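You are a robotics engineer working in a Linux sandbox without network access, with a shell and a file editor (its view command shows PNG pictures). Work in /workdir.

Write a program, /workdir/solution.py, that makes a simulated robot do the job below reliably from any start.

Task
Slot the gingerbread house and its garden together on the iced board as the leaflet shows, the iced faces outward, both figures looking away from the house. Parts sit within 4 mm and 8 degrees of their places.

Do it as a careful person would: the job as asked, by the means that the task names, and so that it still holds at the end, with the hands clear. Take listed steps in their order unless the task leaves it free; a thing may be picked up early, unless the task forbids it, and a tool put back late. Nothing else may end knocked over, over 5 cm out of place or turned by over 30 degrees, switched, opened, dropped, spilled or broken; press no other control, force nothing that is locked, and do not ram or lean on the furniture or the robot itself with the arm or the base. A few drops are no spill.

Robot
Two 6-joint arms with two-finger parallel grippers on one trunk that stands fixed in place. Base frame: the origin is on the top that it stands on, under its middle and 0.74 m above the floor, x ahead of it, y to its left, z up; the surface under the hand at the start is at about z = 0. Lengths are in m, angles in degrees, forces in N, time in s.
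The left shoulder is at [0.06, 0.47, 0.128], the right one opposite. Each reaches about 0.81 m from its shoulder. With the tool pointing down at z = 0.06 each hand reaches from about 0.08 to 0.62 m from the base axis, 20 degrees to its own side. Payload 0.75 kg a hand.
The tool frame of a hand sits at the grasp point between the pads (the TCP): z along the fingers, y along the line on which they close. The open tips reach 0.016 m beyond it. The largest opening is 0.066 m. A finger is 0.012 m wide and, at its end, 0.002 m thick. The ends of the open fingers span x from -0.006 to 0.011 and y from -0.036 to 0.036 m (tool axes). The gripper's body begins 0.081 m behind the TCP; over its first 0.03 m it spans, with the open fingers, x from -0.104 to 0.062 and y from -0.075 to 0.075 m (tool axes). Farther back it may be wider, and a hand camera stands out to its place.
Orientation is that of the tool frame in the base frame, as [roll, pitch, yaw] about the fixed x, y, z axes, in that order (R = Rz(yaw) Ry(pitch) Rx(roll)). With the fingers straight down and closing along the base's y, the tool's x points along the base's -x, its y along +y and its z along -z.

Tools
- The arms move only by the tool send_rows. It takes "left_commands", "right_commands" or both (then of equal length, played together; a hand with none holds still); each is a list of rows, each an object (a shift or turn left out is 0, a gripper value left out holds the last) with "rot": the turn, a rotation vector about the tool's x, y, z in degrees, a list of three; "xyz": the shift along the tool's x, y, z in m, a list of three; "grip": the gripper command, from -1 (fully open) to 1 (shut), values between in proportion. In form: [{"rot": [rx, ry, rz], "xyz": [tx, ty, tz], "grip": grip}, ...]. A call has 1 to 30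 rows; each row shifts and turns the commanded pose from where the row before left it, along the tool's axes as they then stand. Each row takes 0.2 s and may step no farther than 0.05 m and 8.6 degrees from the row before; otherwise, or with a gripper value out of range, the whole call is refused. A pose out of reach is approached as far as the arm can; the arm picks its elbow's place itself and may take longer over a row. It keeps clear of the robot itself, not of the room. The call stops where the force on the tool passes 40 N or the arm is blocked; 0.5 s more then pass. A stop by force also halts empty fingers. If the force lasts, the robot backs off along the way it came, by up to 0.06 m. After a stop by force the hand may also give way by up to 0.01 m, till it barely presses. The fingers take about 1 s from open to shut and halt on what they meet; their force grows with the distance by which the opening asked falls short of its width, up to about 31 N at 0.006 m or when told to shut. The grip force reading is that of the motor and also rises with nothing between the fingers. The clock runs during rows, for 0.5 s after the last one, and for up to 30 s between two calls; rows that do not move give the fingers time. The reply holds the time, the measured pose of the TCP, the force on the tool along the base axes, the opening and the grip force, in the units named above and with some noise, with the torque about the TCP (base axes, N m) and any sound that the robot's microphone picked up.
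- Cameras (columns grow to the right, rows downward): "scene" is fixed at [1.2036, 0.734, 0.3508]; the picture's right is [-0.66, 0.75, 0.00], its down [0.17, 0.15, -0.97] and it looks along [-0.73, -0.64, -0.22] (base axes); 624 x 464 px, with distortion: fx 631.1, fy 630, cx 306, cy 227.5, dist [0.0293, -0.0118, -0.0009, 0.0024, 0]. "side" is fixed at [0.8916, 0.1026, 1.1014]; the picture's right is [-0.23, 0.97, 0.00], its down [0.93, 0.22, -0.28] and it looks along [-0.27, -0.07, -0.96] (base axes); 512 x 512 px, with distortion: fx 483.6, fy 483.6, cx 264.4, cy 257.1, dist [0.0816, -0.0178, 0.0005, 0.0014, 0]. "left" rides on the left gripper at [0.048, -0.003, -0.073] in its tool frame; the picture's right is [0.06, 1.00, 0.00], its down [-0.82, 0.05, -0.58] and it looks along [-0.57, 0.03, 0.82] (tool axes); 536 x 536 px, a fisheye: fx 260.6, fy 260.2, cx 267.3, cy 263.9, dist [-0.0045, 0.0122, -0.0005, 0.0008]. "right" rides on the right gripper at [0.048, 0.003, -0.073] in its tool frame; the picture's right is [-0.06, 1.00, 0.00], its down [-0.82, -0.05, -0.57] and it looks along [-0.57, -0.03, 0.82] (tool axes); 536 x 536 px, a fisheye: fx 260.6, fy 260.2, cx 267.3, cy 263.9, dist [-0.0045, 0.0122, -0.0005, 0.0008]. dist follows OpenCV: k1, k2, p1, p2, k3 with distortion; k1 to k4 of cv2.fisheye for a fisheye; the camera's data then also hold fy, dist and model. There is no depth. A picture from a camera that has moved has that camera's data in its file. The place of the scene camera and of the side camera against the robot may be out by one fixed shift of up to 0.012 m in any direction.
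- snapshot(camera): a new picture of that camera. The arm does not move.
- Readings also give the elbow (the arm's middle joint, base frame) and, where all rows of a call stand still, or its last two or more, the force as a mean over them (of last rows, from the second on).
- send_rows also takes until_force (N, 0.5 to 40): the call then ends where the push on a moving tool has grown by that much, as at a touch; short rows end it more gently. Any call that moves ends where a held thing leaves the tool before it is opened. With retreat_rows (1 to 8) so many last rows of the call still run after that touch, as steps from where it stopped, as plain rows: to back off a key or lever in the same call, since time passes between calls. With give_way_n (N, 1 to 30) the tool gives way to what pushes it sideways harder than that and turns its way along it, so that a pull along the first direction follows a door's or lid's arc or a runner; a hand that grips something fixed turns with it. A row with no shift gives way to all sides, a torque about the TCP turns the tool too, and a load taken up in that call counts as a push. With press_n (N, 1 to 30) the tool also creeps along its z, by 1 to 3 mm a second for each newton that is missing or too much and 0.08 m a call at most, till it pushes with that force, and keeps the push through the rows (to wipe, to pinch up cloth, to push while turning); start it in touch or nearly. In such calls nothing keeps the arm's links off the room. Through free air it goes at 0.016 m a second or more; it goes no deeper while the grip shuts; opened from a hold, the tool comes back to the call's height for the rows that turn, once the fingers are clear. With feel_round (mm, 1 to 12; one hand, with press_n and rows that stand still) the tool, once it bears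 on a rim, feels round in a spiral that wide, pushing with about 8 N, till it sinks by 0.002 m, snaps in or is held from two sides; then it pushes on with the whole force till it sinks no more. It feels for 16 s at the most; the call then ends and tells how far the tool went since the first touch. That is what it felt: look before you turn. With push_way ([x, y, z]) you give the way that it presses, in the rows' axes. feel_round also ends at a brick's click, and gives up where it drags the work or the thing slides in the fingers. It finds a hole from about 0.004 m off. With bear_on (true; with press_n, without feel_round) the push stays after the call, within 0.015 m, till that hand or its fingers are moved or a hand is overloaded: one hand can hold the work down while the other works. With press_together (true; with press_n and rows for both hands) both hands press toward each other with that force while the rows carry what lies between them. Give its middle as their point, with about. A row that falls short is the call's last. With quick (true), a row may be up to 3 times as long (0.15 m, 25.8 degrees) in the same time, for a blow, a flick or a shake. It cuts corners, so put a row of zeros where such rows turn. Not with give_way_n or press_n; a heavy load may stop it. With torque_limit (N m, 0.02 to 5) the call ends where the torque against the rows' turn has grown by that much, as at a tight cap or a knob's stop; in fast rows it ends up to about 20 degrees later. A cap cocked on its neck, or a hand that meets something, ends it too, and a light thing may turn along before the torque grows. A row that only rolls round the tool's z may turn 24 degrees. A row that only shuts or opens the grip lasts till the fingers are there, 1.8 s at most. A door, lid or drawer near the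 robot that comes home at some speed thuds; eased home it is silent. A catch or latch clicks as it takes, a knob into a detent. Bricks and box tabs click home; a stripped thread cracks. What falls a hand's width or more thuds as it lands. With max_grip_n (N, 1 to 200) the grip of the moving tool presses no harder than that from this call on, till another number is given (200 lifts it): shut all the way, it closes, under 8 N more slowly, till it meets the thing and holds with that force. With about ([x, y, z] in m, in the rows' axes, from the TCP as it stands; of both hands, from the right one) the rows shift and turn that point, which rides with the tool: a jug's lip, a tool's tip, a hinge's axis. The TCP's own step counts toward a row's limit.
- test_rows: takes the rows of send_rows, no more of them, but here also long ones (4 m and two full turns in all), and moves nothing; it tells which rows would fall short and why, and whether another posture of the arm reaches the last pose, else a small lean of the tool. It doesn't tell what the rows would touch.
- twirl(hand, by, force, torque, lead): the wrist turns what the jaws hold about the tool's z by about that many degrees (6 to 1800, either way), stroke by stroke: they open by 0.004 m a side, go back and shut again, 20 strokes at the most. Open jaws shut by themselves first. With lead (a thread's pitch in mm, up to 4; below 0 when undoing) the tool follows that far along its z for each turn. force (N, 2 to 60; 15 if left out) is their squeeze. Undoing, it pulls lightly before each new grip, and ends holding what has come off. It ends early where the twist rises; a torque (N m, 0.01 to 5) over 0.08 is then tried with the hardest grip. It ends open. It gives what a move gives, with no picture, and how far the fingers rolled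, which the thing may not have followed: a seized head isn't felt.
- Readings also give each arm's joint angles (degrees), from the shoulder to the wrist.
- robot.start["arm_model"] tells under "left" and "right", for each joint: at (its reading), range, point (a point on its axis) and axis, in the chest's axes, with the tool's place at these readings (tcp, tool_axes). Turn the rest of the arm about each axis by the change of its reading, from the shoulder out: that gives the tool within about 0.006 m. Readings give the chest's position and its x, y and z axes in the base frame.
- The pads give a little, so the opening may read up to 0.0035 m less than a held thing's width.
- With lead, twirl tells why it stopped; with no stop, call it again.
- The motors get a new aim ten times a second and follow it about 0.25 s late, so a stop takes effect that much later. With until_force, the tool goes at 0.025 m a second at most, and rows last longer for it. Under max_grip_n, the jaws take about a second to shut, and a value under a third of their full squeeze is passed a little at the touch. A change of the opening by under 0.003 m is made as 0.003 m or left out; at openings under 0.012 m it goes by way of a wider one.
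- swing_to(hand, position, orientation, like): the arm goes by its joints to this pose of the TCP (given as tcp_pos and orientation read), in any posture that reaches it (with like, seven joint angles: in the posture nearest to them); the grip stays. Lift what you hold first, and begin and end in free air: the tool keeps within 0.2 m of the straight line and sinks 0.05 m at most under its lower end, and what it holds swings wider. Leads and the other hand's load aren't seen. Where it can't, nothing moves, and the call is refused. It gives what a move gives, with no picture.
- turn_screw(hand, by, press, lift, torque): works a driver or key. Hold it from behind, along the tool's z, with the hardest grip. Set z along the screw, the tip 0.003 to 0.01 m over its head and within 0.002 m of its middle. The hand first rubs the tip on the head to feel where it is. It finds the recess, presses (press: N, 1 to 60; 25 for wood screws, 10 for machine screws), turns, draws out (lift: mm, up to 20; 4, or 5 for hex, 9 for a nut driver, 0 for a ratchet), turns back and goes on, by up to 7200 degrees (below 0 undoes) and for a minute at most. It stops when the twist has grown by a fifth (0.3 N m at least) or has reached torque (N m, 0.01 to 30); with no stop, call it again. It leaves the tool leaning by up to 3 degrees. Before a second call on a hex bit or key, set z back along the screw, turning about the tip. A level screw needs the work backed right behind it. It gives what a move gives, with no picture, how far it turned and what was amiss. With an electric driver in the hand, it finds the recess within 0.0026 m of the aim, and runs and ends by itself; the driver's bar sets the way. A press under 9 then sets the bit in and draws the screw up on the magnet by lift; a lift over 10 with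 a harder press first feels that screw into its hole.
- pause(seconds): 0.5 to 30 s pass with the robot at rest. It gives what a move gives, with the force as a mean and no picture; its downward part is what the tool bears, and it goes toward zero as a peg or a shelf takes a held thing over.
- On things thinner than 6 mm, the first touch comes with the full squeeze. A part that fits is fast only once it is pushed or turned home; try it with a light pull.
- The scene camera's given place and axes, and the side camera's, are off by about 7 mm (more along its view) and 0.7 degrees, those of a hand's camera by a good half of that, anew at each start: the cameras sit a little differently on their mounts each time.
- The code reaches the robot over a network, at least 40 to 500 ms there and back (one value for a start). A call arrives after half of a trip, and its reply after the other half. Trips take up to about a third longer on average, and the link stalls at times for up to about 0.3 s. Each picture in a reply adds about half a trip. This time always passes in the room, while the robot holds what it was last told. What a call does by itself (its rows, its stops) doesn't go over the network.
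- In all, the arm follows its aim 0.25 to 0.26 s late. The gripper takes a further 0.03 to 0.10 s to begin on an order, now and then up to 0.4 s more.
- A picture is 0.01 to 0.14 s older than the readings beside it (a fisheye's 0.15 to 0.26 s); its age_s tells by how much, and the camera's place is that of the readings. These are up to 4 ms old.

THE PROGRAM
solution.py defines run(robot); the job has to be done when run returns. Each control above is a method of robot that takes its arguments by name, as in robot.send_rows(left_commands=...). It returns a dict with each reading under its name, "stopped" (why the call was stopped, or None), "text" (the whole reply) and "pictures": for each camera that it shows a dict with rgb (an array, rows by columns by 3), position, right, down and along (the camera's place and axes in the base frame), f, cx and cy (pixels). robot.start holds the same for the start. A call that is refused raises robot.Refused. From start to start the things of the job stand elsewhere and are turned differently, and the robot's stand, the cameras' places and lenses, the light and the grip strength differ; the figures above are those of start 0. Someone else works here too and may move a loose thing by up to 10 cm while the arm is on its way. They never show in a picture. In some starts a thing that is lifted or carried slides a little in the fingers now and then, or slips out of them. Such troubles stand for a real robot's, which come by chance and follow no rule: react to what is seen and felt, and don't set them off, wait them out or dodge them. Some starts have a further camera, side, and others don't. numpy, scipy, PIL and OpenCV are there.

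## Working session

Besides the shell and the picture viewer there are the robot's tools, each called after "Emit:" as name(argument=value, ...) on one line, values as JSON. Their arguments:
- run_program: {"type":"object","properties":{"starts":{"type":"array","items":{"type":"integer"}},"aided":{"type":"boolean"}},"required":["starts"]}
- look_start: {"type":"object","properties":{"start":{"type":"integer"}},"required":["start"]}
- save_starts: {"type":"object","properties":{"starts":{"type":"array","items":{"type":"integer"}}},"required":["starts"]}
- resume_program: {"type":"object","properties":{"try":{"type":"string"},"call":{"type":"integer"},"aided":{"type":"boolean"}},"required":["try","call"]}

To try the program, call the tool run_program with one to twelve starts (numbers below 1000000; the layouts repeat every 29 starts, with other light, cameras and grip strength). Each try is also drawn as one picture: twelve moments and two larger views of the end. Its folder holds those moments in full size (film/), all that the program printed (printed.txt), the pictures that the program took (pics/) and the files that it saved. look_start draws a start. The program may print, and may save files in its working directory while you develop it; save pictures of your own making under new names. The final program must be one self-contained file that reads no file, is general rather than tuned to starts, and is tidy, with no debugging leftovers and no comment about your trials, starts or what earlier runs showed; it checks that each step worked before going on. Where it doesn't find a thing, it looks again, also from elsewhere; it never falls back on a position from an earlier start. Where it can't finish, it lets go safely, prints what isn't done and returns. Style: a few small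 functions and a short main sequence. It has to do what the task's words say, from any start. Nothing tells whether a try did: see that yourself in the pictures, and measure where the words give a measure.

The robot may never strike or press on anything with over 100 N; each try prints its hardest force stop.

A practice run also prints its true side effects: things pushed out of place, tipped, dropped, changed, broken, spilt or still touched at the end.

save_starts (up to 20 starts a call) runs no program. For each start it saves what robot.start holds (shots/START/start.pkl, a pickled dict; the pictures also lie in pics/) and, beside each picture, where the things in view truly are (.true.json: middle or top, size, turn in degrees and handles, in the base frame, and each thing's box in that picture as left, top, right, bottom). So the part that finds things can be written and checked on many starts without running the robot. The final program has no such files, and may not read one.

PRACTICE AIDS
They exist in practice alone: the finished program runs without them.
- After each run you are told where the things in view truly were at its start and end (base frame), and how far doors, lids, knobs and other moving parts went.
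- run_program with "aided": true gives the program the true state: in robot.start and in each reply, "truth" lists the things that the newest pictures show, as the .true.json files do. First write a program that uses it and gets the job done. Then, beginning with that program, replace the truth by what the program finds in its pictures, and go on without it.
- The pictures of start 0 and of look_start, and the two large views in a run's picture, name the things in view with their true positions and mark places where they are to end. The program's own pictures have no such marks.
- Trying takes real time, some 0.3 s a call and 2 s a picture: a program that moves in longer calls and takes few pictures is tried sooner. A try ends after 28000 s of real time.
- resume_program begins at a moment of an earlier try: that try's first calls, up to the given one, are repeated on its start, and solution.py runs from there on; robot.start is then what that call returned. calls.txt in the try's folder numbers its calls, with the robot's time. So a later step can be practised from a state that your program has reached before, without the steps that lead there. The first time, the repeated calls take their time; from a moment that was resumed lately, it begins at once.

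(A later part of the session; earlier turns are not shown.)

Emit:
run_program(starts=[41,43,45,46,48,49,50,52])

```text
start 41: the program ran to its end; ended at 3349 s after 1653 calls; force stops 0; side effects: none; picture: runs/034_start41/film.png
truly, at the start (base frame, m): iced house board middle [0.516, 0.04, 0.009], turned 27.0 degrees; chocolate door middle [0.592, -0.196, 0.035], turned 92.0 degrees; door gable middle [0.431, -0.311, 0.058], turned 92.0 degrees; window gable middle [0.376, -0.313, 0.058], turned 92.0 degrees; gingerbread man middle [0.615, 0.305, 0.04], turned 92.0 degrees; sugar snowman middle [0.613, 0.375, 0.038], turned 92.0 degrees; gingerbread wall middle [0.486, -0.309, 0.043], turned 92.0 degrees; lower tree half middle [0.482, -0.194, 0.042], turned 92.0 degrees; upper tree half middle [0.427, -0.196, 0.047], turned 92.0 degrees; gingerbread fence middle [0.545, 0.322, 0.031], turned 92.0 degrees; gingerbread wall middle [0.541, -0.307, 0.043], turned 92.0 degrees; lower tree half middle [0.537, -0.192, 0.042], turned 92.0 degrees; upper tree half middle [0.372, -0.198, 0.047], turned 92.0 degrees; gingerbread fence middle [0.541, 0.422, 0.031], turned 92.0 degrees; gingerbread roof middle [0.469, 0.335, 0.05], turned 92.0 degrees; red lollipop middle [0.361, 0.29, 0.02], turned -87.0 degrees
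truly, at the end (base frame, m): iced house board middle [0.468, 0.069, 0.009], turned -136.0 degrees; chocolate door middle [0.459, 0.077, 0.033], turned 44.0 degrees; door gable middle [0.46, 0.077, 0.068], turned -135.0 degrees; window gable middle [0.519, 0.017, 0.068], turned 45.0 degrees; gingerbread man middle [0.451, 0.139, 0.038], turned -136.0 degrees; sugar snowman middle [0.398, 0.088, 0.036], turned -136.0 degrees; gingerbread wall middle [0.518, 0.077, 0.041], turned 134.0 degrees; lower tree half middle [0.587, 0.1, 0.04], turned -136.0 degrees; upper tree half middle [0.586, 0.1, 0.057], turned 134.0 degrees; gingerbread fence middle [0.475, 0.199, 0.029], turned 43.0 degrees; gingerbread wall middle [0.459, 0.017, 0.041], turned -46.0 degrees; lower tree half middle [0.431, -0.049, 0.04], turned 44.0 degrees; upper tree half middle [0.43, -0.05, 0.057], turned -48.0 degrees; gingerbread fence middle [0.337, 0.069, 0.029], turned -136.0 degrees; gingerbread roof middle [0.515, 0.072, 0.091], turned 135.0 degrees; red lollipop middle [0.529, 0.159, 0.036], turned 89.0 degrees
The house and its garden are built.
S wa wa S do do wi ro6 S ro1 ch lo S lo up up lo loP S lo sn maP S ma fe fe A3.54 ch lo4 A0.93 ! | calls 1653 looks 304 real 2236 cpu 296

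start 43: the program ran to its end; ended at 3679 s after 2175 calls; force stops 0; side effects: none; picture: runs/034_start43/film.png
truly, at the start (base frame, m): iced house board middle [0.482, 0.075, 0.009], turned -103.0 degrees; chocolate door middle [0.576, -0.167, 0.035], turned 97.0 degrees; door gable middle [0.425, -0.296, 0.058], turned 97.0 degrees; window gable middle [0.37, -0.302, 0.058], turned 97.0 degrees; gingerbread man middle [0.628, 0.296, 0.04], turned 84.0 degrees; sugar snowman middle [0.634, 0.365, 0.038], turned 84.0 degrees; gingerbread wall middle [0.48, -0.289, 0.043], turned 97.0 degrees; lower tree half middle [0.466, -0.175, 0.042], turned 97.0 degrees; upper tree half middle [0.411, -0.182, 0.047], turned 97.0 degrees; gingerbread fence middle [0.56, 0.322, 0.031], turned 84.0 degrees; gingerbread wall middle [0.534, -0.283, 0.043], turned 97.0 degrees; lower tree half middle [0.521, -0.169, 0.042], turned 97.0 degrees; upper tree half middle [0.357, -0.188, 0.047], turned 97.0 degrees; gingerbread fence middle [0.569, 0.422, 0.031], turned 84.0 degrees; gingerbread roof middle [0.487, 0.344, 0.05], turned 84.0 degrees; red lollipop middle [0.539, 0.498, 0.007], turned -68.0 degrees
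truly, at the end (base frame, m): iced house board middle [0.428, 0.102, 0.009], turned -164.0 degrees; chocolate door middle [0.424, 0.114, 0.033], turned 16.0 degrees; door gable middle [0.424, 0.115, 0.068], turned -164.0 degrees; window gable middle [0.447, 0.034, 0.068], turned 16.0 degrees; gingerbread man middle [0.446, 0.172, 0.038], turned -164.0 degrees; sugar snowman middle [0.377, 0.152, 0.036], turned -164.0 degrees; gingerbread wall middle [0.476, 0.086, 0.041], turned 106.0 degrees; lower tree half middle [0.341, 0.015, 0.04], turned 16.0 degrees; upper tree half middle [0.34, 0.015, 0.057], turned 106.0 degrees; gingerbread fence middle [0.312, 0.162, 0.029], turned 16.0 degrees; gingerbread wall middle [0.396, 0.062, 0.041], turned -74.0 degrees; lower tree half middle [0.548, 0.075, 0.04], turned -164.0 degrees; upper tree half middle [0.547, 0.076, 0.057], turned 106.0 degrees; gingerbread fence middle [0.495, 0.216, 0.029], turned 16.0 degrees; gingerbread roof middle [0.401, 0.065, 0.091], turned -74.0 degrees; red lollipop middle [0.32, 0.097, 0.036], turned -89.0 degrees
The house and its garden are built.
S wa S wa do do wi ! ! ro6 S ro ch ch S lo S lo S S up up lo loP S lo RACK sn ! maP S ma fe fe A3.12 ch A0.86 | calls 2175 looks 429 real 2702 cpu 292

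start 45: the program ran to its end; ended at 2379 s after 1374 calls; force stops 0; side effects: none; picture: runs/034_start45/film.png
truly, at the start (base frame, m): iced house board middle [0.48, -0.036, 0.009], turned 90.0 degrees; chocolate door middle [0.576, -0.247, 0.035], turned 103.0 degrees; door gable middle [0.44, -0.391, 0.058], turned 103.0 degrees; window gable middle [0.386, -0.404, 0.058], turned 103.0 degrees; gingerbread man middle [0.62, 0.201, 0.04], turned 97.0 degrees; sugar snowman middle [0.612, 0.27, 0.038], turned 97.0 degrees; gingerbread wall middle [0.494, -0.379, 0.043], turned 103.0 degrees; lower tree half middle [0.467, -0.267, 0.042], turned 103.0 degrees; upper tree half middle [0.414, -0.279, 0.047], turned 103.0 degrees; gingerbread fence middle [0.548, 0.212, 0.031], turned 97.0 degrees; gingerbread wall middle [0.547, -0.366, 0.043], turned 103.0 degrees; lower tree half middle [0.521, -0.254, 0.042], turned 103.0 degrees; upper tree half middle [0.36, -0.292, 0.047], turned 103.0 degrees; gingerbread fence middle [0.536, 0.312, 0.031], turned 97.0 degrees; gingerbread roof middle [0.472, 0.218, 0.05], turned 97.0 degrees; red lollipop middle [0.323, 0.356, 0.007], turned 98.0 degrees
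truly, at the end (base frame, m): iced house board middle [0.449, -0.049, 0.009], turned -119.0 degrees; chocolate door middle [0.438, -0.044, 0.033], turned 61.0 degrees; door gable middle [0.438, -0.043, 0.068], turned -118.0 degrees; window gable middle [0.512, -0.083, 0.068], turned 62.0 degrees; gingerbread man middle [0.412, 0.013, 0.038], turned -119.0 degrees; sugar snowman middle [0.377, -0.05, 0.036], turned -119.0 degrees; gingerbread wall middle [0.495, -0.026, 0.041], turned 151.0 degrees; lower tree half middle [0.553, 0.017, 0.04], turned -119.0 degrees; upper tree half middle [0.449, -0.173, 0.057], turned 151.0 degrees; gingerbread fence middle [0.325, -0.088, 0.029], turned 61.0 degrees; gingerbread wall middle [0.455, -0.1, 0.041], turned -29.0 degrees; lower tree half middle [0.45, -0.173, 0.04], turned -119.0 degrees; upper tree half middle [0.552, 0.016, 0.057], turned 151.0 degrees; gingerbread fence middle [0.416, 0.077, 0.029], turned -119.0 degrees; gingerbread roof middle [0.492, -0.031, 0.091], turned 151.0 degrees; red lollipop middle [0.378, -0.13, 0.036], turned 46.0 degrees
The house and its garden are built.
S wa wa S do do1 wi S ro ro1 ch lo S lo up up lo S lo sn maP S S ma fe fe A2.75 ch A0.82 | calls 1374 looks 255 real 1631 cpu 170

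start 46: the program ran to its end; ended at 3721 s after 2120 calls; force stops 0; side effects: none; picture: runs/034_start46/film.png
truly, at the start (base frame, m): iced house board middle [0.448, 0.063, 0.009], turned 86.0 degrees; chocolate door middle [0.579, -0.166, 0.035], turned 96.0 degrees; door gable middle [0.427, -0.293, 0.058], turned 96.0 degrees; window gable middle [0.372, -0.299, 0.058], turned 96.0 degrees; gingerbread man middle [0.661, 0.291, 0.04], turned 86.0 degrees; sugar snowman middle [0.666, 0.361, 0.038], turned 86.0 degrees; gingerbread wall middle [0.482, -0.287, 0.043], turned 96.0 degrees; lower tree half middle [0.469, -0.173, 0.042], turned 96.0 degrees; upper tree half middle [0.415, -0.179, 0.047], turned 96.0 degrees; gingerbread fence middle [0.592, 0.316, 0.031], turned 86.0 degrees; gingerbread wall middle [0.536, -0.281, 0.043], turned 96.0 degrees; lower tree half middle [0.524, -0.167, 0.042], turned 96.0 degrees; upper tree half middle [0.36, -0.185, 0.047], turned 96.0 degrees; gingerbread fence middle [0.599, 0.416, 0.031], turned 86.0 degrees; gingerbread roof middle [0.518, 0.336, 0.05], turned 86.0 degrees; red lollipop middle [0.497, 0.501, 0.007], turned -64.0 degrees
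truly, at the end (base frame, m): iced house board middle [0.461, 0.087, 0.009], turned -149.0 degrees; chocolate door middle [0.454, 0.097, 0.033], turned 31.0 degrees; door gable middle [0.453, 0.098, 0.068], turned -149.0 degrees; window gable middle [0.496, 0.026, 0.068], turned 31.0 degrees; gingerbread man middle [0.46, 0.159, 0.038], turned -149.0 degrees; sugar snowman middle [0.397, 0.121, 0.036], turned -149.0 degrees; gingerbread wall middle [0.511, 0.084, 0.041], turned 121.0 degrees; lower tree half middle [0.399, -0.02, 0.04], turned 31.0 degrees; upper tree half middle [0.582, 0.092, 0.057], turned 121.0 degrees; gingerbread fence middle [0.494, 0.213, 0.029], turned 30.0 degrees; gingerbread wall middle [0.439, 0.04, 0.041], turned -59.0 degrees; lower tree half middle [0.583, 0.092, 0.04], turned -149.0 degrees; upper tree half middle [0.399, -0.02, 0.057], turned 120.0 degrees; gingerbread fence middle [0.332, 0.115, 0.029], turned 31.0 degrees; gingerbread roof middle [0.444, 0.044, 0.091], turned -59.0 degrees; red lollipop middle [0.358, 0.052, 0.036], turned -133.0 degrees
Giving up: the part does not stay in its place
Not in place: chimney, window gable
S wa wa S do do wi ! ro6 S ro1 ch S lo S lo up up lo S lo RACK S ! ! snP sn maP ma fe fe A3.54 ch ch ch ch ch ch ch ch ch | calls 2120 looks 396 real 2531 cpu 294

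start 48: the program ran to its end; ended at 2109 s after 1311 calls; force stops 0; side effects: none; picture: runs/034_start48/film.png
truly, at the start (base frame, m): iced house board middle [0.5, 0.079, 0.009], turned -19.0 degrees; chocolate door middle [0.6, -0.215, 0.035], turned 83.0 degrees; door gable middle [0.423, -0.305, 0.058], turned 83.0 degrees; window gable middle [0.369, -0.299, 0.058], turned 83.0 degrees; gingerbread man middle [0.649, 0.354, 0.04], turned 99.0 degrees; sugar snowman middle [0.638, 0.424, 0.038], turned 99.0 degrees; gingerbread wall middle [0.478, -0.312, 0.043], turned 83.0 degrees; lower tree half middle [0.492, -0.197, 0.042], turned 83.0 degrees; upper tree half middle [0.437, -0.191, 0.047], turned 83.0 degrees; gingerbread fence middle [0.577, 0.363, 0.031], turned 99.0 degrees; gingerbread wall middle [0.533, -0.318, 0.043], turned 83.0 degrees; lower tree half middle [0.546, -0.204, 0.042], turned 83.0 degrees; upper tree half middle [0.382, -0.184, 0.047], turned 83.0 degrees; gingerbread fence middle [0.561, 0.461, 0.031], turned 99.0 degrees; gingerbread roof middle [0.501, 0.365, 0.05], turned 99.0 degrees; red lollipop middle [0.378, 0.391, 0.007], turned -172.0 degrees
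truly, at the end (base frame, m): iced house board middle [0.457, 0.089, 0.009], turned -151.0 degrees; chocolate door middle [0.451, 0.1, 0.033], turned 29.0 degrees; door gable middle [0.45, 0.099, 0.068], turned -151.0 degrees; window gable middle [0.491, 0.026, 0.068], turned 29.0 degrees; gingerbread man middle [0.459, 0.16, 0.038], turned -151.0 degrees; sugar snowman middle [0.395, 0.126, 0.036], turned -151.0 degrees; gingerbread wall middle [0.508, 0.083, 0.041], turned 119.0 degrees; lower tree half middle [0.392, -0.016, 0.04], turned -151.0 degrees; upper tree half middle [0.392, -0.015, 0.057], turned 118.0 degrees; gingerbread fence middle [0.495, 0.214, 0.029], turned 29.0 degrees; gingerbread wall middle [0.435, 0.043, 0.041], turned -61.0 degrees; lower tree half middle [0.58, 0.089, 0.04], turned 29.0 degrees; upper tree half middle [0.579, 0.089, 0.057], turned 119.0 degrees; gingerbread fence middle [0.331, 0.121, 0.029], turned 29.0 degrees; gingerbread roof middle [0.44, 0.045, 0.091], turned -61.0 degrees; red lollipop middle [0.539, 0.16, 0.036], turned 44.0 degrees
The house and its garden are built.
wa wa S do do wi ro6 ro ch lo S lo up up lo lo sn maP S ma fe fe A2.42 ch A0.89 | calls 1311 looks 246 real 1428 cpu 143

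start 49: the program ran to its end; ended at 2347 s after 1338 calls; force stops 0; side effects: none; picture: runs/034_start49/film.png
truly, at the start (base frame, m): iced house board middle [0.5, -0.095, 0.009], turned 3.0 degrees; chocolate door middle [0.611, -0.336, 0.035], turned 79.0 degrees; door gable middle [0.427, -0.411, 0.058], turned 79.0 degrees; window gable middle [0.373, -0.4, 0.058], turned 79.0 degrees; gingerbread man middle [0.604, 0.228, 0.04], turned 101.0 degrees; sugar snowman middle [0.591, 0.297, 0.038], turned 101.0 degrees; gingerbread wall middle [0.481, -0.422, 0.043], turned 79.0 degrees; lower tree half middle [0.504, -0.309, 0.042], turned 79.0 degrees; upper tree half middle [0.45, -0.298, 0.047], turned 79.0 degrees; gingerbread fence middle [0.532, 0.234, 0.031], turned 101.0 degrees; gingerbread wall middle [0.535, -0.433, 0.043], turned 79.0 degrees; lower tree half middle [0.558, -0.32, 0.042], turned 79.0 degrees; upper tree half middle [0.396, -0.287, 0.047], turned 79.0 degrees; gingerbread fence middle [0.512, 0.332, 0.031], turned 101.0 degrees; gingerbread roof middle [0.455, 0.234, 0.05], turned 101.0 degrees; red lollipop middle [0.667, 0.268, 0.007], turned -173.0 degrees
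truly, at the end (base frame, m): iced house board middle [0.472, -0.026, 0.009], turned -120.0 degrees; chocolate door middle [0.461, -0.02, 0.033], turned -120.0 degrees; door gable middle [0.46, -0.02, 0.068], turned -120.0 degrees; window gable middle [0.533, -0.062, 0.068], turned 60.0 degrees; gingerbread man middle [0.436, 0.036, 0.038], turned -120.0 degrees; sugar snowman middle [0.4, -0.027, 0.036], turned -120.0 degrees; gingerbread wall middle [0.518, -0.005, 0.041], turned 150.0 degrees; lower tree half middle [0.577, 0.037, 0.04], turned 60.0 degrees; upper tree half middle [0.576, 0.037, 0.057], turned 150.0 degrees; gingerbread fence middle [0.347, -0.064, 0.029], turned 60.0 degrees; gingerbread wall middle [0.476, -0.078, 0.041], turned -30.0 degrees; lower tree half middle [0.47, -0.15, 0.04], turned 60.0 degrees; upper tree half middle [0.469, -0.15, 0.057], turned 150.0 degrees; gingerbread fence middle [0.441, 0.101, 0.029], turned -120.0 degrees; gingerbread roof middle [0.478, -0.072, 0.091], turned -30.0 degrees; red lollipop middle [0.398, -0.11, 0.036], turned 105.0 degrees
The house and its garden are built.
wa wa do do wi ro S S ro ch lo lo up up lo S lo1 sn maP S ! S ma fe fe A3.10 ch ch A0.88 | calls 1338 looks 244 real 1565 cpu 169

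start 50: the program ran to its end; ended at 76 s after 55 calls; force stops 0; side effects: none; picture: runs/034_start50/film.png
truly, at the start (base frame, m): iced house board middle [0.517, 0.051, 0.009], turned -171.0 degrees; chocolate door middle [0.577, -0.156, 0.035], turned 102.0 degrees; door gable middle [0.438, -0.297, 0.058], turned 102.0 degrees; window gable middle [0.384, -0.309, 0.058], turned 102.0 degrees; gingerbread man middle [0.615, 0.3, 0.04], turned 90.0 degrees; sugar snowman middle [0.615, 0.37, 0.038], turned 90.0 degrees; gingerbread wall middle [0.492, -0.286, 0.043], turned 102.0 degrees; lower tree half middle [0.468, -0.173, 0.042], turned 102.0 degrees; upper tree half middle [0.414, -0.185, 0.047], turned 102.0 degrees; gingerbread fence middle [0.545, 0.32, 0.031], turned 90.0 degrees; gingerbread wall middle [0.545, -0.275, 0.043], turned 102.0 degrees; lower tree half middle [0.522, -0.162, 0.042], turned 102.0 degrees; upper tree half middle [0.36, -0.196, 0.047], turned 102.0 degrees; gingerbread fence middle [0.545, 0.42, 0.031], turned 90.0 degrees; gingerbread roof middle [0.47, 0.335, 0.05], turned 90.0 degrees; red lollipop middle [0.665, 0.473, 0.007], turned -4.0 degrees
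truly, at the end (base frame, m): iced house board middle [0.517, 0.051, 0.009], turned -171.0 degrees; chocolate door middle [0.577, -0.156, 0.035], turned 102.0 degrees; door gable middle [0.438, -0.297, 0.058], turned 102.0 degrees; window gable middle [0.384, -0.309, 0.058], turned 102.0 degrees; gingerbread man middle [0.615, 0.3, 0.04], turned 90.0 degrees; sugar snowman middle [0.615, 0.37, 0.038], turned 90.0 degrees; gingerbread wall middle [0.492, -0.286, 0.043], turned 102.0 degrees; lower tree half middle [0.468, -0.173, 0.042], turned 102.0 degrees; upper tree half middle [0.414, -0.185, 0.047], turned 102.0 degrees; gingerbread fence middle [0.545, 0.32, 0.031], turned 90.0 degrees; gingerbread wall middle [0.545, -0.275, 0.043], turned 102.0 degrees; lower tree half middle [0.522, -0.162, 0.042], turned 102.0 degrees; upper tree half middle [0.36, -0.196, 0.047], turned 102.0 degrees; gingerbread fence middle [0.545, 0.42, 0.031], turned 90.0 degrees; gingerbread roof middle [0.47, 0.335, 0.05], turned 90.0 degrees; red lollipop middle [0.665, 0.473, 0.007], turned -4.0 degrees
Giving up: a pose is out of the right arm's reach
Not in place: wall, wall, door, door gable, window gable, roof, roof, chimney, lower tree, lower tree, upper tree, upper tree, lollipop, lollipop, snowman, man, fence, fence
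! ! ! ! ! ! ! ! | calls 55 looks 0 real 25 cpu 1

start 52: the program ran to its end; ended at 2920 s after 1785 calls; force stops 0; side effects: none; picture: runs/034_start52/film.png
truly, at the start (base frame, m): iced house board middle [0.523, 0.031, 0.009], turned -121.0 degrees; chocolate door middle [0.586, -0.206, 0.035], turned 89.0 degrees; door gable middle [0.419, -0.313, 0.058], turned 89.0 degrees; window gable middle [0.364, -0.312, 0.058], turned 89.0 degrees; gingerbread man middle [0.663, 0.342, 0.04], turned 91.0 degrees; sugar snowman middle [0.662, 0.412, 0.038], turned 91.0 degrees; gingerbread wall middle [0.474, -0.314, 0.043], turned 89.0 degrees; lower tree half middle [0.476, -0.199, 0.042], turned 89.0 degrees; upper tree half middle [0.421, -0.198, 0.047], turned 89.0 degrees; gingerbread fence middle [0.593, 0.361, 0.031], turned 91.0 degrees; gingerbread wall middle [0.529, -0.315, 0.043], turned 89.0 degrees; lower tree half middle [0.531, -0.2, 0.042], turned 89.0 degrees; upper tree half middle [0.366, -0.197, 0.047], turned 89.0 degrees; gingerbread fence middle [0.591, 0.461, 0.031], turned 91.0 degrees; gingerbread roof middle [0.517, 0.374, 0.05], turned 91.0 degrees; red lollipop middle [0.342, 0.452, 0.007], turned 172.0 degrees
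truly, at the end (base frame, m): iced house board middle [0.46, 0.093, 0.009], turned -151.0 degrees; chocolate door middle [0.454, 0.104, 0.033], turned 29.0 degrees; door gable middle [0.453, 0.104, 0.068], turned -151.0 degrees; window gable middle [0.494, 0.031, 0.068], turned 29.0 degrees; gingerbread man middle [0.461, 0.165, 0.038], turned -151.0 degrees; sugar snowman middle [0.397, 0.129, 0.036], turned -151.0 degrees; gingerbread wall middle [0.51, 0.087, 0.041], turned 119.0 degrees; lower tree half middle [0.394, -0.012, 0.04], turned 29.0 degrees; upper tree half middle [0.394, -0.012, 0.057], turned 117.0 degrees; gingerbread fence middle [0.498, 0.218, 0.029], turned 29.0 degrees; gingerbread wall middle [0.437, 0.047, 0.041], turned -61.0 degrees; lower tree half middle [0.582, 0.093, 0.04], turned -151.0 degrees; upper tree half middle [0.581, 0.093, 0.057], turned 119.0 degrees; gingerbread fence middle [0.332, 0.125, 0.029], turned 30.0 degrees; gingerbread roof middle [0.504, 0.085, 0.091], turned 119.0 degrees; red lollipop middle [0.541, 0.164, 0.036], turned 74.0 degrees
The house and its garden are built.
S wa wa do do wi ! ! S ro2 S ro ch S lo S S lo up up lo S lo RACK sn maP S ma fe fe A2.59 ch A0.94 | calls 1785 looks 340 real 2035 cpu 192
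```

```bash
cd /workdir; cat lg.sh; for s in 41 43 45 46 48 49 52; do echo "== $s"; grep -E "^(TROUBLE|EVENT|FIND|AUDIT)" runs/034_start$s/log.txt | cut -c1-170; done; head -5 runs/034_start50/log.txt | cut -c1-200
```

```text
#!/bin/sh
# lg.sh RUN_START PATTERN BEFORE AFTER: log lines around the first match (no traces)
grep -v '^      ' /workdir/runs/$1*/log.txt | grep -m${5:-1} -B$3 -A$4 -e "$2" | cut -c1-${W:-170}
== 41
AUDIT roof 0.55 [1.7 1.0 -0.0 | 0.2 -0.1 0.0] 
AUDIT roof 0.70 [-2.3 -0.2 -0.8 | 0.1 0.1 -0.2] 
AUDIT chimney 3.54 [1.5 -8.9 -1.5 | 0.2 -0.1 0.2] 
AUDIT fence 0.52 [-1.4 -1.2 -0.7 | -1.1 -0.0 0.2] 
AUDIT door 0.61 [0.2 0.1 -1.9 | -2.7 -0.8 2.1] 
AUDIT lollipop 1.42 [3.1 4.8 -0.3 | -12.7 1.5 13.9] 
AUDIT lollipop 0.87 [0.1 5.7 0.0 | -7.7 0.8 5.0] 
AUDIT roof 0.59 [2.0 0.4 0.6 | 0.9 -0.8 0.2] 
AUDIT chimney 0.81 [-2.0 -1.1 -0.3 | 0.2 1.0 1.5] 
AUDIT man 0.29 [-0.8 -0.3 -0.3 | 0.1 -0.4 0.1] UNSEEN
AUDIT fence 0.93 [-1.7 -3.0 -1.1 | -2.5 -0.1 -0.3] 
AUDIT door 0.59 [0.0 0.2 -1.9 | -2.6 -0.8 2.1] UNSEEN
AUDIT door gable 0.35 [1.1 -0.9 -0.6 | 0.1 -0.7 -0.3] UNSEEN
AUDIT upper tree 0.63 [2.2 -0.7 -0.6 | 0.3 -0.4 2.2] 
AUDIT upper tree 0.54 [-1.0 -1.4 0.8 | -0.0 0.1 -1.5] 
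AUDIT lollipop 0.71 [2.9 3.4 -0.3 | -3.4 1.8 0.6] 
AUDIT lollipop 0.86 [-0.6 4.6 -0.0 | -7.7 0.7 6.0] 
TROUBLE the left arm's way is barred call 1648 route <go <retire <finish <attempt
== 43
TROUBLE the roof does not go into its place call 585 fit <carry_out <advance <fill <attempt
TROUBLE the roof does not go into its place call 775 fit <carry_out <advance <fill <attempt
TROUBLE the man does not go into its place call 1870 fit <carry_out <advance <fill <attempt
FIND leaflet True [272.1  42.2   3.1] y [-1.0, -0.08, 0.0] z [0.0, 0.01, 1.0] on None
AUDIT roof 0.54 [-1.8 -0.2 -0.7 | -0.0 0.0 0.1] 
AUDIT roof 0.50 [1.5 0.4 0.8 | 0.5 -0.1 0.1] 
AUDIT chimney 3.12 [-0.8 7.8 -0.4 | -0.9 0.2 -0.2] 
AUDIT door gable 0.54 [1.0 -0.3 -0.8 | 0.4 0.6 0.6] 
AUDIT window gable 0.59 [-1.1 2.7 -0.6 | 1.1 0.2 -0.0] 
AUDIT lollipop 0.60 [-3.3 2.3 -0.3 | -3.7 -4.0 6.4] 
AUDIT lollipop 0.64 [-2.2 -3.5 0.3 | 4.1 -4.1 21.9] 
AUDIT roof 0.69 [-2.3 -0.3 -0.6 | 0.1 -0.2 -0.4] 
AUDIT roof 0.54 [1.8 0.5 0.3 | 0.6 -0.1 -0.2] 
AUDIT chimney 0.86 [-0.8 2.1 -1.1 | 0.7 0.9 -0.7] 
AUDIT wall 0.50 [1.4 0.6 0.6 | 0.1 0.3 0.2] 
AUDIT lollipop 0.63 [-3.7 2.4 -0.5 | -4.1 -3.8 10.9] 
AUDIT lollipop 0.65 [-2.2 -3.7 0.3 | 4.2 -4.1 24.2] 
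== 45
AUDIT roof 0.51 [1.6 0.9 0.0 | -0.2 0.1 -0.6] 
AUDIT roof 0.69 [-2.2 0.3 -0.8 | -0.1 0.1 -0.2] 
AUDIT chimney 2.75 [-0.8 6.8 -0.6 | -0.9 -0.8 -1.2] 
AUDIT window gable 0.75 [-1.2 0.6 -1.2 | -0.6 -1.0 0.3] 
AUDIT lower tree 0.53 [1.2 0.7 -1.4 | 1.2 0.1 -0.2] 
AUDIT upper tree 0.57 [1.2 1.7 -0.1 | 0.8 0.7 0.1] 
AUDIT lollipop 0.69 [1.6 3.4 -1.0 | -5.4 3.1 18.0] 
AUDIT lollipop 0.59 [4.2 0.9 -0.3 | -1.2 5.2 6.6] 
AUDIT chimney 0.82 [-0.4 1.5 -0.9 | -1.2 -0.0 0.1] 
AUDIT window gable 0.54 [-0.4 3.2 -0.9 | 2.0 -0.4 -0.1] 
AUDIT upper tree 0.60 [0.6 2.0 -0.4 | 0.5 0.8 -0.1] 
AUDIT upper tree 0.57 [0.6 1.8 0.2 | 0.1 0.3 -0.3] 
AUDIT lollipop 0.67 [2.0 3.9 -1.3 | -5.1 3.3 19.6] 
AUDIT lollipop 0.58 [4.1 1.2 -0.1 | -1.5 5.0 11.2] 
== 46
TROUBLE the roof does not go into its place call 588 fit <carry_out <advance <fill <attempt
TROUBLE no way to bring the snowman to its place call 1355 advance <fill <attempt
FIND leaflet True [280.3  -9.1   4.3] y [-1.0, -0.06, -0.0] z [-0.0, -0.01, 1.0] on None
TROUBLE the rack is not seen where it should be call 1379 grip <stroke <make_room <advance <fill <attempt
FIND rack True [524.1 369.4  19.8] y [-1.0, 0.07, 0.0] z [0.0, 0.0, 1.0] on None
AUDIT roof 0.71 [-2.4 -0.2 -0.6 | -0.1 0.0 -0.1] 
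AUDIT roof 0.69 [2.2 0.8 -0.6 | 0.1 -0.2 0.3] 
AUDIT chimney 3.54 [-0.6 9.4 -0.6 | 1.1 -0.1 -0.1] 
AUDIT door 0.68 [-1.5 0.0 0.0 | 0.2 3.3 -3.4] 
AUDIT window gable 1.06 [-0.6 3.2 -1.9 | 0.1 0.5 -0.2] 
AUDIT lollipop 0.80 [-0.6 5.8 -0.7 | -7.2 -0.6 4.0] 
AUDIT lollipop 0.73 [-3.1 -3.7 -0.3 | 3.9 -5.3 17.8] 
== 48
AUDIT chimney 2.42 [0.1 6.1 -1.4 | -0.2 0.3 -0.2] 
AUDIT door gable 0.57 [1.1 -0.7 -0.9 | -0.6 0.7 0.7] 
AUDIT lower tree 0.51 [-0.5 -0.4 -1.7 | -1.6 0.4 -1.2] 
AUDIT lollipop 0.67 [4.3 2.4 -1.0 | -2.5 5.4 4.2] 
AUDIT lollipop 0.93 [-2.5 4.8 -1.0 | -6.0 -5.7 7.5] 
AUDIT chimney 0.67 [-0.1 -0.1 -1.7 | 0.1 0.1 0.5] 
AUDIT man 0.50 [-0.9 0.8 -1.0 | -0.0 -0.7 -1.5] 
AUDIT window gable 0.77 [-0.8 2.6 1.2 | 0.4 -0.0 -0.5] 
AUDIT lower tree 0.89 [-1.0 -2.6 -2.0 | -1.0 0.7 -0.8] 
AUDIT lollipop 0.80 [4.9 2.6 -0.9 | -2.9 6.6 10.0] 
AUDIT lollipop 0.86 [-4.5 4.4 -0.2 | -5.2 -4.7 14.8] 
== 49
TROUBLE the board has moved call 1029 grip <stroke <advance <fill <attempt
AUDIT roof 0.51 [-1.6 0.2 -0.8 | 0.2 0.4 0.0] 
AUDIT roof 0.75 [2.3 1.3 -0.3 | 0.1 0.2 -0.4] 
AUDIT chimney 3.10 [0.6 -7.7 -1.6 | 0.7 -0.1 -0.2] 
AUDIT lower tree 0.94 [-0.7 -0.9 -3.2 | -1.5 0.2 -0.6] 
AUDIT upper tree 0.63 [1.2 1.5 -0.3 | -0.4 -0.0 1.0] 
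AUDIT lollipop 0.88 [0.3 5.7 0.0 | -8.0 0.4 11.5] 
AUDIT lollipop 0.60 [1.4 4.1 -0.1 | -5.2 1.6 6.5] 
AUDIT roof 0.61 [1.7 1.3 0.4 | 0.1 0.1 -0.6] 
AUDIT chimney 0.87 [0.3 -1.6 -1.2 | 1.0 0.6 -1.4] 
AUDIT lollipop 0.88 [-0.0 6.3 -1.0 | -7.8 1.3 17.3] 
AUDIT lollipop 0.74 [0.0 4.8 -1.0 | -6.5 1.0 12.8] 
== 52
TROUBLE the roof does not go into its place call 557 fit <carry_out <advance <fill <attempt
TROUBLE the roof does not go into its place call 746 fit <carry_out <advance <fill <attempt
AUDIT roof 0.53 [1.8 0.3 0.2 | 0.5 -0.3 0.2] 
AUDIT roof 0.75 [-2.6 -0.1 -0.6 | 0.5 0.3 -0.0] 
AUDIT chimney 2.59 [-0.3 6.5 -1.0 | -0.7 0.2 -0.0] 
AUDIT door 0.14 [0.4 -0.1 0.2 | -0.7 -0.0 0.1] UNSEEN
AUDIT window gable 0.78 [-0.7 2.1 -0.5 | -0.4 -0.6 -0.5] 
AUDIT lollipop 0.80 [3.6 4.0 -0.3 | -5.3 4.8 3.2] 
AUDIT lollipop 0.85 [-5.3 -1.5 -0.6 | 2.3 -7.3 0.8] 
AUDIT roof 0.66 [-2.2 0.2 -0.6 | 0.1 0.0 -0.3] 
AUDIT chimney 0.84 [0.1 1.6 -1.4 | -0.5 -0.3 -0.1] 
AUDIT door gable 0.79 [1.6 -0.3 -1.6 | 0.4 0.7 0.0] 
AUDIT window gable 0.79 [-1.2 1.7 -0.3 | -0.4 -0.7 -0.8] 
AUDIT lower tree 0.51 [0.3 0.7 -1.7 | 1.3 0.1 -0.6] 
AUDIT lollipop 0.82 [3.9 4.4 -0.8 | -5.1 5.3 7.6] 
AUDIT lollipop 0.94 [-5.3 -1.9 -0.4 | 1.9 -8.3 6.3] 
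TROUBLE a pose is out of the right arm's reach call 5 posture <glide <survey <attempt
TROUBLE a pose is out of the right arm's reach call 11 posture <glide <survey <attempt
TROUBLE a pose is out of the right arm's reach call 17 posture <glide <survey <attempt
TROUBLE a pose is out of the right arm's reach call 23 posture <glide <survey <attempt
TROUBLE a pose is out of the right arm's reach call 29 posture <glide <survey <attempt
```

View /workdir/runs/034_start46/film.png

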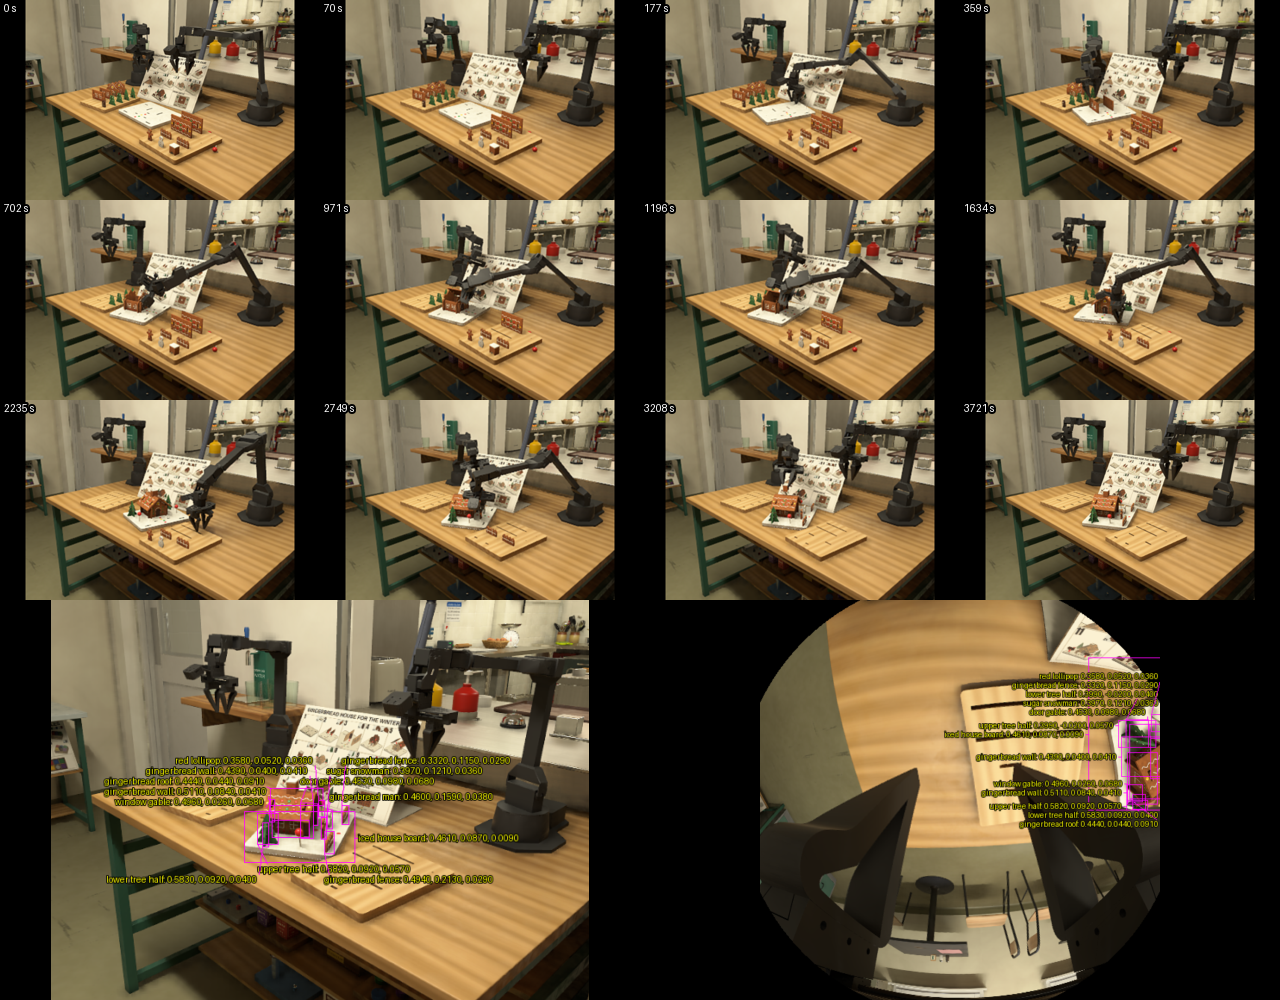

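```bash
cd /workdir; grep -v '^      ' runs/034_start48/log.txt | grep -m1 -A75 "MOVE roof" | cut -c1-170
```

```text
MOVE roof left cost 0.4 width 6 lean 38 tip 0 grasp at [13.  0. 42.] board (452,25,207) call 359 t 380 
   look 66 l rack:84/326 chimne:87/55 lollip:92/104 lollip:84/93
   look 67 l rack:92/403 chimne:90/163
   grip roof w 4.6 err [0.7 0.3 1.8 | -0.2 -0.0 0.2] q [ -25.1   34.8   72.9   31.4   95.3 -122.6]
   look 68 r board:98/116 leafle:100/98 rack:76/99 rack:96/66 roof:98/233 lollip:85/98 lollip:67/77
   look 69 l board:77/196 leafle:77/61 rack:95/122
   inhand [-0.3 0.2 -2.7 | -0.2 0.2 0.2] q [-35.8  46.1  53.3 -58.9  71.   30.7] leeway [-0.9 -0.8]
    engage 11 [-0.9 -0.8] True
   look 70 r board:93/162 leafle:100/98 rack:82/106 rack:94/67 roof:97/183 lollip:87/98 lollip:73/78
   look 71 l board:70/90 leafle:75/54 rack:99/142
    review h 7.4 top 8.4 [-0.3 -2.9] rot [-1.4  0.5 -1.3] inhand [-0.4 0.9 -2.5 | 0.9 0.6 -0.1]
   look 72 r board:96/156 leafle:98/98 rack:84/86 rack:94/67 roof:97/206 lollip:87/98 lollip:70/78
   look 73 l board:80/145 leafle:79/53 rack:95/112
    review h 20.5 top 20.7 [-1. -4.] rot [ 0.2  0.2 -0.2] inhand [-0.5 0.1 -2.4 | 0.0 0.7 0.1]
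    engage 11 [-0.7 -0.8] True
   look 74 r board:93/163 leafle:100/98 rack:80/92 rack:94/68 roof:99/177 lollip:88/98 lollip:74/78
   look 75 l board:60/80 leafle:78/51 rack:96/150
    review h 9.4 top 9.9 [ 1.1 -5.5] rot [-1.4  0.2  0.7] inhand [-0.4 1.0 -2.7 | 0.1 0.7 -0.8]
   look 76 r board:96/162 leafle:98/99 rack:80/86 rack:95/67 roof:98/194 lollip:82/98 lollip:70/79
   look 77 l board:63/136 leafle:80/52 rack:92/119 MISS door gable 1
    review h 19.3 top 19.3 [ 1.  -5.6] rot [0.3 0.3 0. ] inhand [-0.7 0.2 -2.9 | -0.1 0.7 0.0]
    engage 11 [-0.7  0.2] True
   look 78 r board:94/164 leafle:97/100 rack:80/85 rack:94/67 roof:99/180 lollip:89/98 lollip:71/78 MISS door gable 1
   look 79 l board:62/72 leafle:78/51 rack:97/149 MISS door gable 1
    review h 9.4 top 9.7 [ 0.7 -7. ] rot [-1.4  0.6  0.3] inhand [-0.6 1.0 -3.1 | 0.2 0.8 -0.6]
   look 80 r board:93/166 leafle:100/98 rack:81/75 rack:95/67 roof:95/208 lollip:87/97 lollip:71/78 MISS door gable 1
   look 81 l board:69/136 leafle:78/52 rack:94/119 MISS door gable 1
    review h 19.2 top 19.2 [ 0.2 -8. ] rot [ 0.3  0.3 -0. ] inhand [-0.5 0.2 -3.1 | -0.1 0.7 0.0]
    engage 11 [-0.7 -1.7] True
   look 82 r board:95/163 leafle:99/101 rack:83/97 rack:95/67 roof:99/175 lollip:87/97 lollip:68/79 MISS door gable 1
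   look 83 l board:67/77 leafle:78/51 rack:94/153
    review h 9.5 top 9.7 [ 0.9 -5.4] rot [-1.   0.3  0.3] inhand [-0.6 1.1 -2.8 | -0.1 0.8 -0.7]
   look 84 r board:95/162 leafle:99/100 rack:85/101 rack:95/67 roof:99/194 lollip:89/98 lollip:69/78
   look 85 l board:69/140 leafle:82/51 rack:90/121
    review h 19.4 top 19.5 [ 0.8 -5.2] rot [0.1 0.2 0.2] inhand [-0.7 0.2 -3.0 | -0.2 0.7 0.1]
    engage 11 [ 0.8 -0.7] True
   look 86 r board:88/163 leafle:100/100 rack:86/143 rack:97/67 roof:100/174 lollip:89/98 lollip:69/78
   look 87 l !board:45/88 leafle:80/47 rack:97/144
    review h 9.5 top 9.8 [ 4.7 -3.9] rot [-1.9  0.5  0.4] inhand [-0.4 0.9 -2.7 | 0.2 0.8 -0.8]
   look 88 r board:95/161 leafle:100/101 rack:82/129 rack:95/69 roof:98/178 lollip:88/98 lollip:70/78
   look 89 l board:74/137 leafle:85/47 rack:94/118
    review h 20.1 top 20.2 [ 4.3 -3.7] rot [-0.1  0.1  0.1] inhand [-0.8 0.2 -2.6 | -0.1 0.8 -0.0]
    engage 11 [-2.1 -0.7] True
   look 90 r board:95/157 leafle:98/103 rack:87/141 rack:95/69 roof:98/176 lollip:87/98 lollip:67/77
   look 91 l board:51/93 leafle:78/50 rack:97/145 MISS door gable 1
    review h 9.4 top 9.4 [ 1.3 -2.9] rot [-0.8  0.7 -0. ] inhand [-0.4 0.9 -2.8 | -0.1 1.0 -0.6]
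   look 92 r board:93/161 leafle:100/103 rack:84/132 rack:95/69 roof:99/186 lollip:88/98 lollip:71/77 MISS door gable 1
   look 93 l board:63/127 leafle:81/49 rack:91/123 MISS door gable 1
    review h 18.3 top 18.4 [ 1.8 -3.5] rot [0.2 0.2 0.1] inhand [-0.6 0.2 -2.8 | -0.2 0.9 0.0]
    engage 11 [-0.6  1.4] True
   look 94 r board:90/166 leafle:100/103 rack:85/197 rack:95/69 roof:100/167 lollip:89/98 lollip:67/77 MISS door gable 1
   look 95 l board:64/131 leafle:82/45 rack:96/153
    review h -1.6 top -1.6 [2.6 1.3] rot [0.2 0.2 0. ] inhand [-0.7 0.8 -2.6 | -0.1 1.0 -0.3]
   release w 4.6
   look 96 r board:94/176 leafle:100/103 rack:80/142 rack:95/69 roof:99/171 chimne:79/91 lollip:89/98 lollip:70/77
   look 97 l board:65/187 leafle:78/55 rack:92/216
DONE roof misses 6 seen at [1.4 1.5 0.7 | 0.4 0.0 -0.0] misfit 0.61
MOVE roof left cost 1.5 width 6 lean 38 tip 0 grasp at [67.  0.  3.] board (455,26,207) call 509 t 558 
   look 98 l board:93/194 rack:88/300 chimne:92/83 lollip:99/125 lollip:89/125
   look 99 l leafle:64/53 rack:83/368 chimne:84/53 lollip:97/90 lollip:89/94
   grip roof w 4.6 err [-0.6 0.3 -0.5 | -0.1 -0.2 0.2] q [ 11.2  13.4 117.1 -43.2  61.  -56.5]
   look 100 r board:94/185 leafle:100/61 rack:95/276 rack:99/109 roof:95/183
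   look 101 l board:79/172 roof:100/23
   inhand [0.4 0.0 0.9 | -1.0 -0.1 -0.3] q [-53.3  21.2 101.8  84.8  30.5 144.1] leeway [ 0.3 -0.3]
    engage 11 [ 0.3 -0.3] True
   look 102 r board:93/173 leafle:98/57 rack:97/273 rack:100/109 roof:95/174
   look 103 l board:68/89 lollip:62/37
    review h -0.5 top -0.4 [ 1.4 -2.1] rot [ 0.9 -0.8  0.1] inhand [0.3 0.5 0.9 | -1.1 -0.2 -0.6]
   release w 4.6
   look 104 r board:93/191 leafle:100/67 rack:97/279 rack:99/109 roof:97/185
   look 105 l board:78/181 lollip:78/99 lollip:83/67
DONE roof misses 0 seen at [1.2 0.4 -2.4 | 0.5 -0.4 0.1] misfit 0.77
MOVE chimney left cost 1.2 width 30 lean 30 tip 0 grasp at [-0. -0. 36.] board (455,26,207) call 554 t 604 
   look 106 l rack:86/221 chimne:96/163
   look 107 l rack:85/365 chimne:81/145
   grip chimney w 30.0 err [-0.4 0.3 -0.3 | -0.0 0.1 -0.3] q [ 0.3 28.9 87.2  8.7 35.3 -9.3]
```

```bash
cd /workdir; grep -m1 -A42 "MOVE roof" runs/034_start48/log.txt | grep -v look | cut -c1-150; cat show.py; cat showt.py
```

```text
MOVE roof left cost 0.4 width 6 lean 38 tip 0 grasp at [13.  0. 42.] board (452,25,207) call 359 t 380 
   grip roof w 4.6 err [0.7 0.3 1.8 | -0.2 -0.0 0.2] q [ -25.1   34.8   72.9   31.4   95.3 -122.6]
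   inhand [-0.3 0.2 -2.7 | -0.2 0.2 0.2] q [-35.8  46.1  53.3 -58.9  71.   30.7] leeway [-0.9 -0.8]
      h 12.4 aside [-1.6 -2.4] rot [0.5 0.4 0.4]
      h 14.5 aside [-1.9  0.7] rot [ 0.7  0.2 -0. ]
      h 12.8 aside [-2.4 -1.4] rot [0.3 0.3 0.5]
      h 11.3 aside [-1.8 -2.6] rot [0.4 0.3 0.2]
      h 8.8 aside [-1.1 -1.7] rot [0.3 0.4 0. ]
      h 8.9 aside [-1.7 -1.7] rot [ 0.3  0.6 -0. ]
      h 4.6 aside [-2.8 -1.8] rot [ 1.4  0.8 -0. ]
    engage 11 [-0.9 -0.8] True
      h 6.0 aside [-0.8 -2.4] rot [-0.3  0.  -0.6]
      h 6.5 aside [-0.7 -2.3] rot [-0.5  0.1 -0.7]
    review h 7.4 top 8.4 [-0.3 -2.9] rot [-1.4  0.5 -1.3] inhand [-0.4 0.9 -2.5 | 0.9 0.6 -0.1]
      h 20.0 aside [-0.9 -3.9] rot [ 0.1  0.1 -0.1]
    review h 20.5 top 20.7 [-1. -4.] rot [ 0.2  0.2 -0.2] inhand [-0.5 0.1 -2.4 | 0.0 0.7 0.1]
      h 11.8 aside [-2.  -2.4] rot [0.2 0.2 0. ]
      h 15.5 aside [-1.6  1.3] rot [ 0.6 -0.1 -0.2]
      h 12.9 aside [-1.9 -1.4] rot [ 0.5  0.1 -0.1]
      h 12.3 aside [-2.2 -3.1] rot [0.2 0.2 0.1]
      h 9.5 aside [-0.3 -3.6] rot [-0.   0.3 -0. ]
      h 10.0 aside [-0.1 -2.8] rot [0.1 0.4 0.1]
      h 7.0 aside [-0.7 -3.8] rot [0.8 0.7 0.4]
    engage 11 [-0.7 -0.8] True
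      h 8.6 aside [ 1.4 -5.1] rot [-0.7  0.2 -0. ]
      h 8.9 aside [ 1.2 -5. ] rot [-0.8  0.3 -0. ]
    review h 9.4 top 9.9 [ 1.1 -5.5] rot [-1.4  0.2  0.7] inhand [-0.4 1.0 -2.7 | 0.1 0.7 -0.8]
      h 19.0 aside [ 1.  -6.1] rot [ 0.2  0.4 -0.1]
    review h 19.3 top 19.3 [ 1.  -5.6] rot [0.3 0.3 0. ] inhand [-0.7 0.2 -2.9 | -0.1 0.7 0.0]
      h 11.3 aside [ 0.2 -2.3] rot [0.4 0.2 0.3]
      h 10.9 aside [-1.1 -0.9] rot [0.4 0.3 0.2]
"""python show.py RUN N [N..]: look pictures with the model drawn after matching -> w/show.png"""
import sys;from dbg import *
import fake
def load(run,n):
    s,name,raw=pickle.load(open(f'{run}/look{n:03d}.pkl','rb'));b=Builder(fake.FakeRobot(0));restore(b,s);a=getattr(b,name)
    a.snapshot=lambda:Picture(a,raw);return b,a
if __name__=='__main__':
    import dbg;dbg.L=print
    run=sorted(__import__('glob').glob('/workdir/runs/'+sys.argv[1]+'*'))[0];ims=[]
    for arg in sys.argv[2:]:
        n,*crop=map(int,arg.split(','));b,a=load(run,n);pic,seen=b.look(a)
        k=1 if not crop else max(1,536//crop[2]);im=vt.draw(b.sight,pic,[t for t in b.things if t.local is not NOWHERE],k=max(k,1)) if not os.environ.get('RAW') else cv2.resize(np.uint8(np.clip(pic.rgb*255,0,255)),None,fx=k,fy=k,interpolation=cv2.INTER_CUBIC)
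        if crop: x,y,w=crop;im=cv2.resize(im[y*k:(y+w)*k,x*k:(x+w)*k],(536,536))
        ims.append(im)
    while len(ims)>3 and len(ims)%3: ims.append(ims[0]*0)
    cv2.imwrite('/workdir/w/show.png',np.vstack([np.hstack(ims[i:i+3]) for i in range(0,len(ims),3)])[:,:,::-1])
"""python showt.py RUN KIND N..: crops around a thing, model drawn -> w/show.png"""
import sys,glob;from show import *
import dbg;dbg.L=print
run=sorted(glob.glob('/workdir/runs/'+sys.argv[1]+'*'))[0];ims=[];W=400
for n in map(int,sys.argv[3:]):
    b,a=load(run,n);ts=[t for t in b.things if t.kind==sys.argv[2]]
    t=([t for t in ts if t.parent in b.arms] or [t for t in ts if t.parent is None] or ts)[0]
    pic,seen=b.look(a);m,r=t.bounds();p=apply(inverse(a.camera())@t.pose(),m)
    x,y=pic.project(p).astype(int);w=int(min(200,1.25*r*260/np.linalg.norm(p)));k=max(1,round(W/2/w))
    x,y=np.clip((x,y),w,536-w)
    im=vt.draw(b.sight,pic,[t]+b.sight.family(b.board)[:1],k=k) if not os.environ.get('RAW') else cv2.resize(np.uint8(np.clip(pic.rgb*255,0,255)),None,fx=k,fy=k,interpolation=cv2.INTER_CUBIC)
    ims.append(cv2.resize(im[(y-w)*k:(y+w)*k,(x-w)*k:(x+w)*k],(W,W)))
while len(ims)>4 and len(ims)%4: ims.append(ims[0]*0)
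cv2.imwrite('/workdir/w/show.png',np.vstack([np.hstack(ims[i:i+4]) for i in range(0,len(ims),4)])[:,:,::-1])
```

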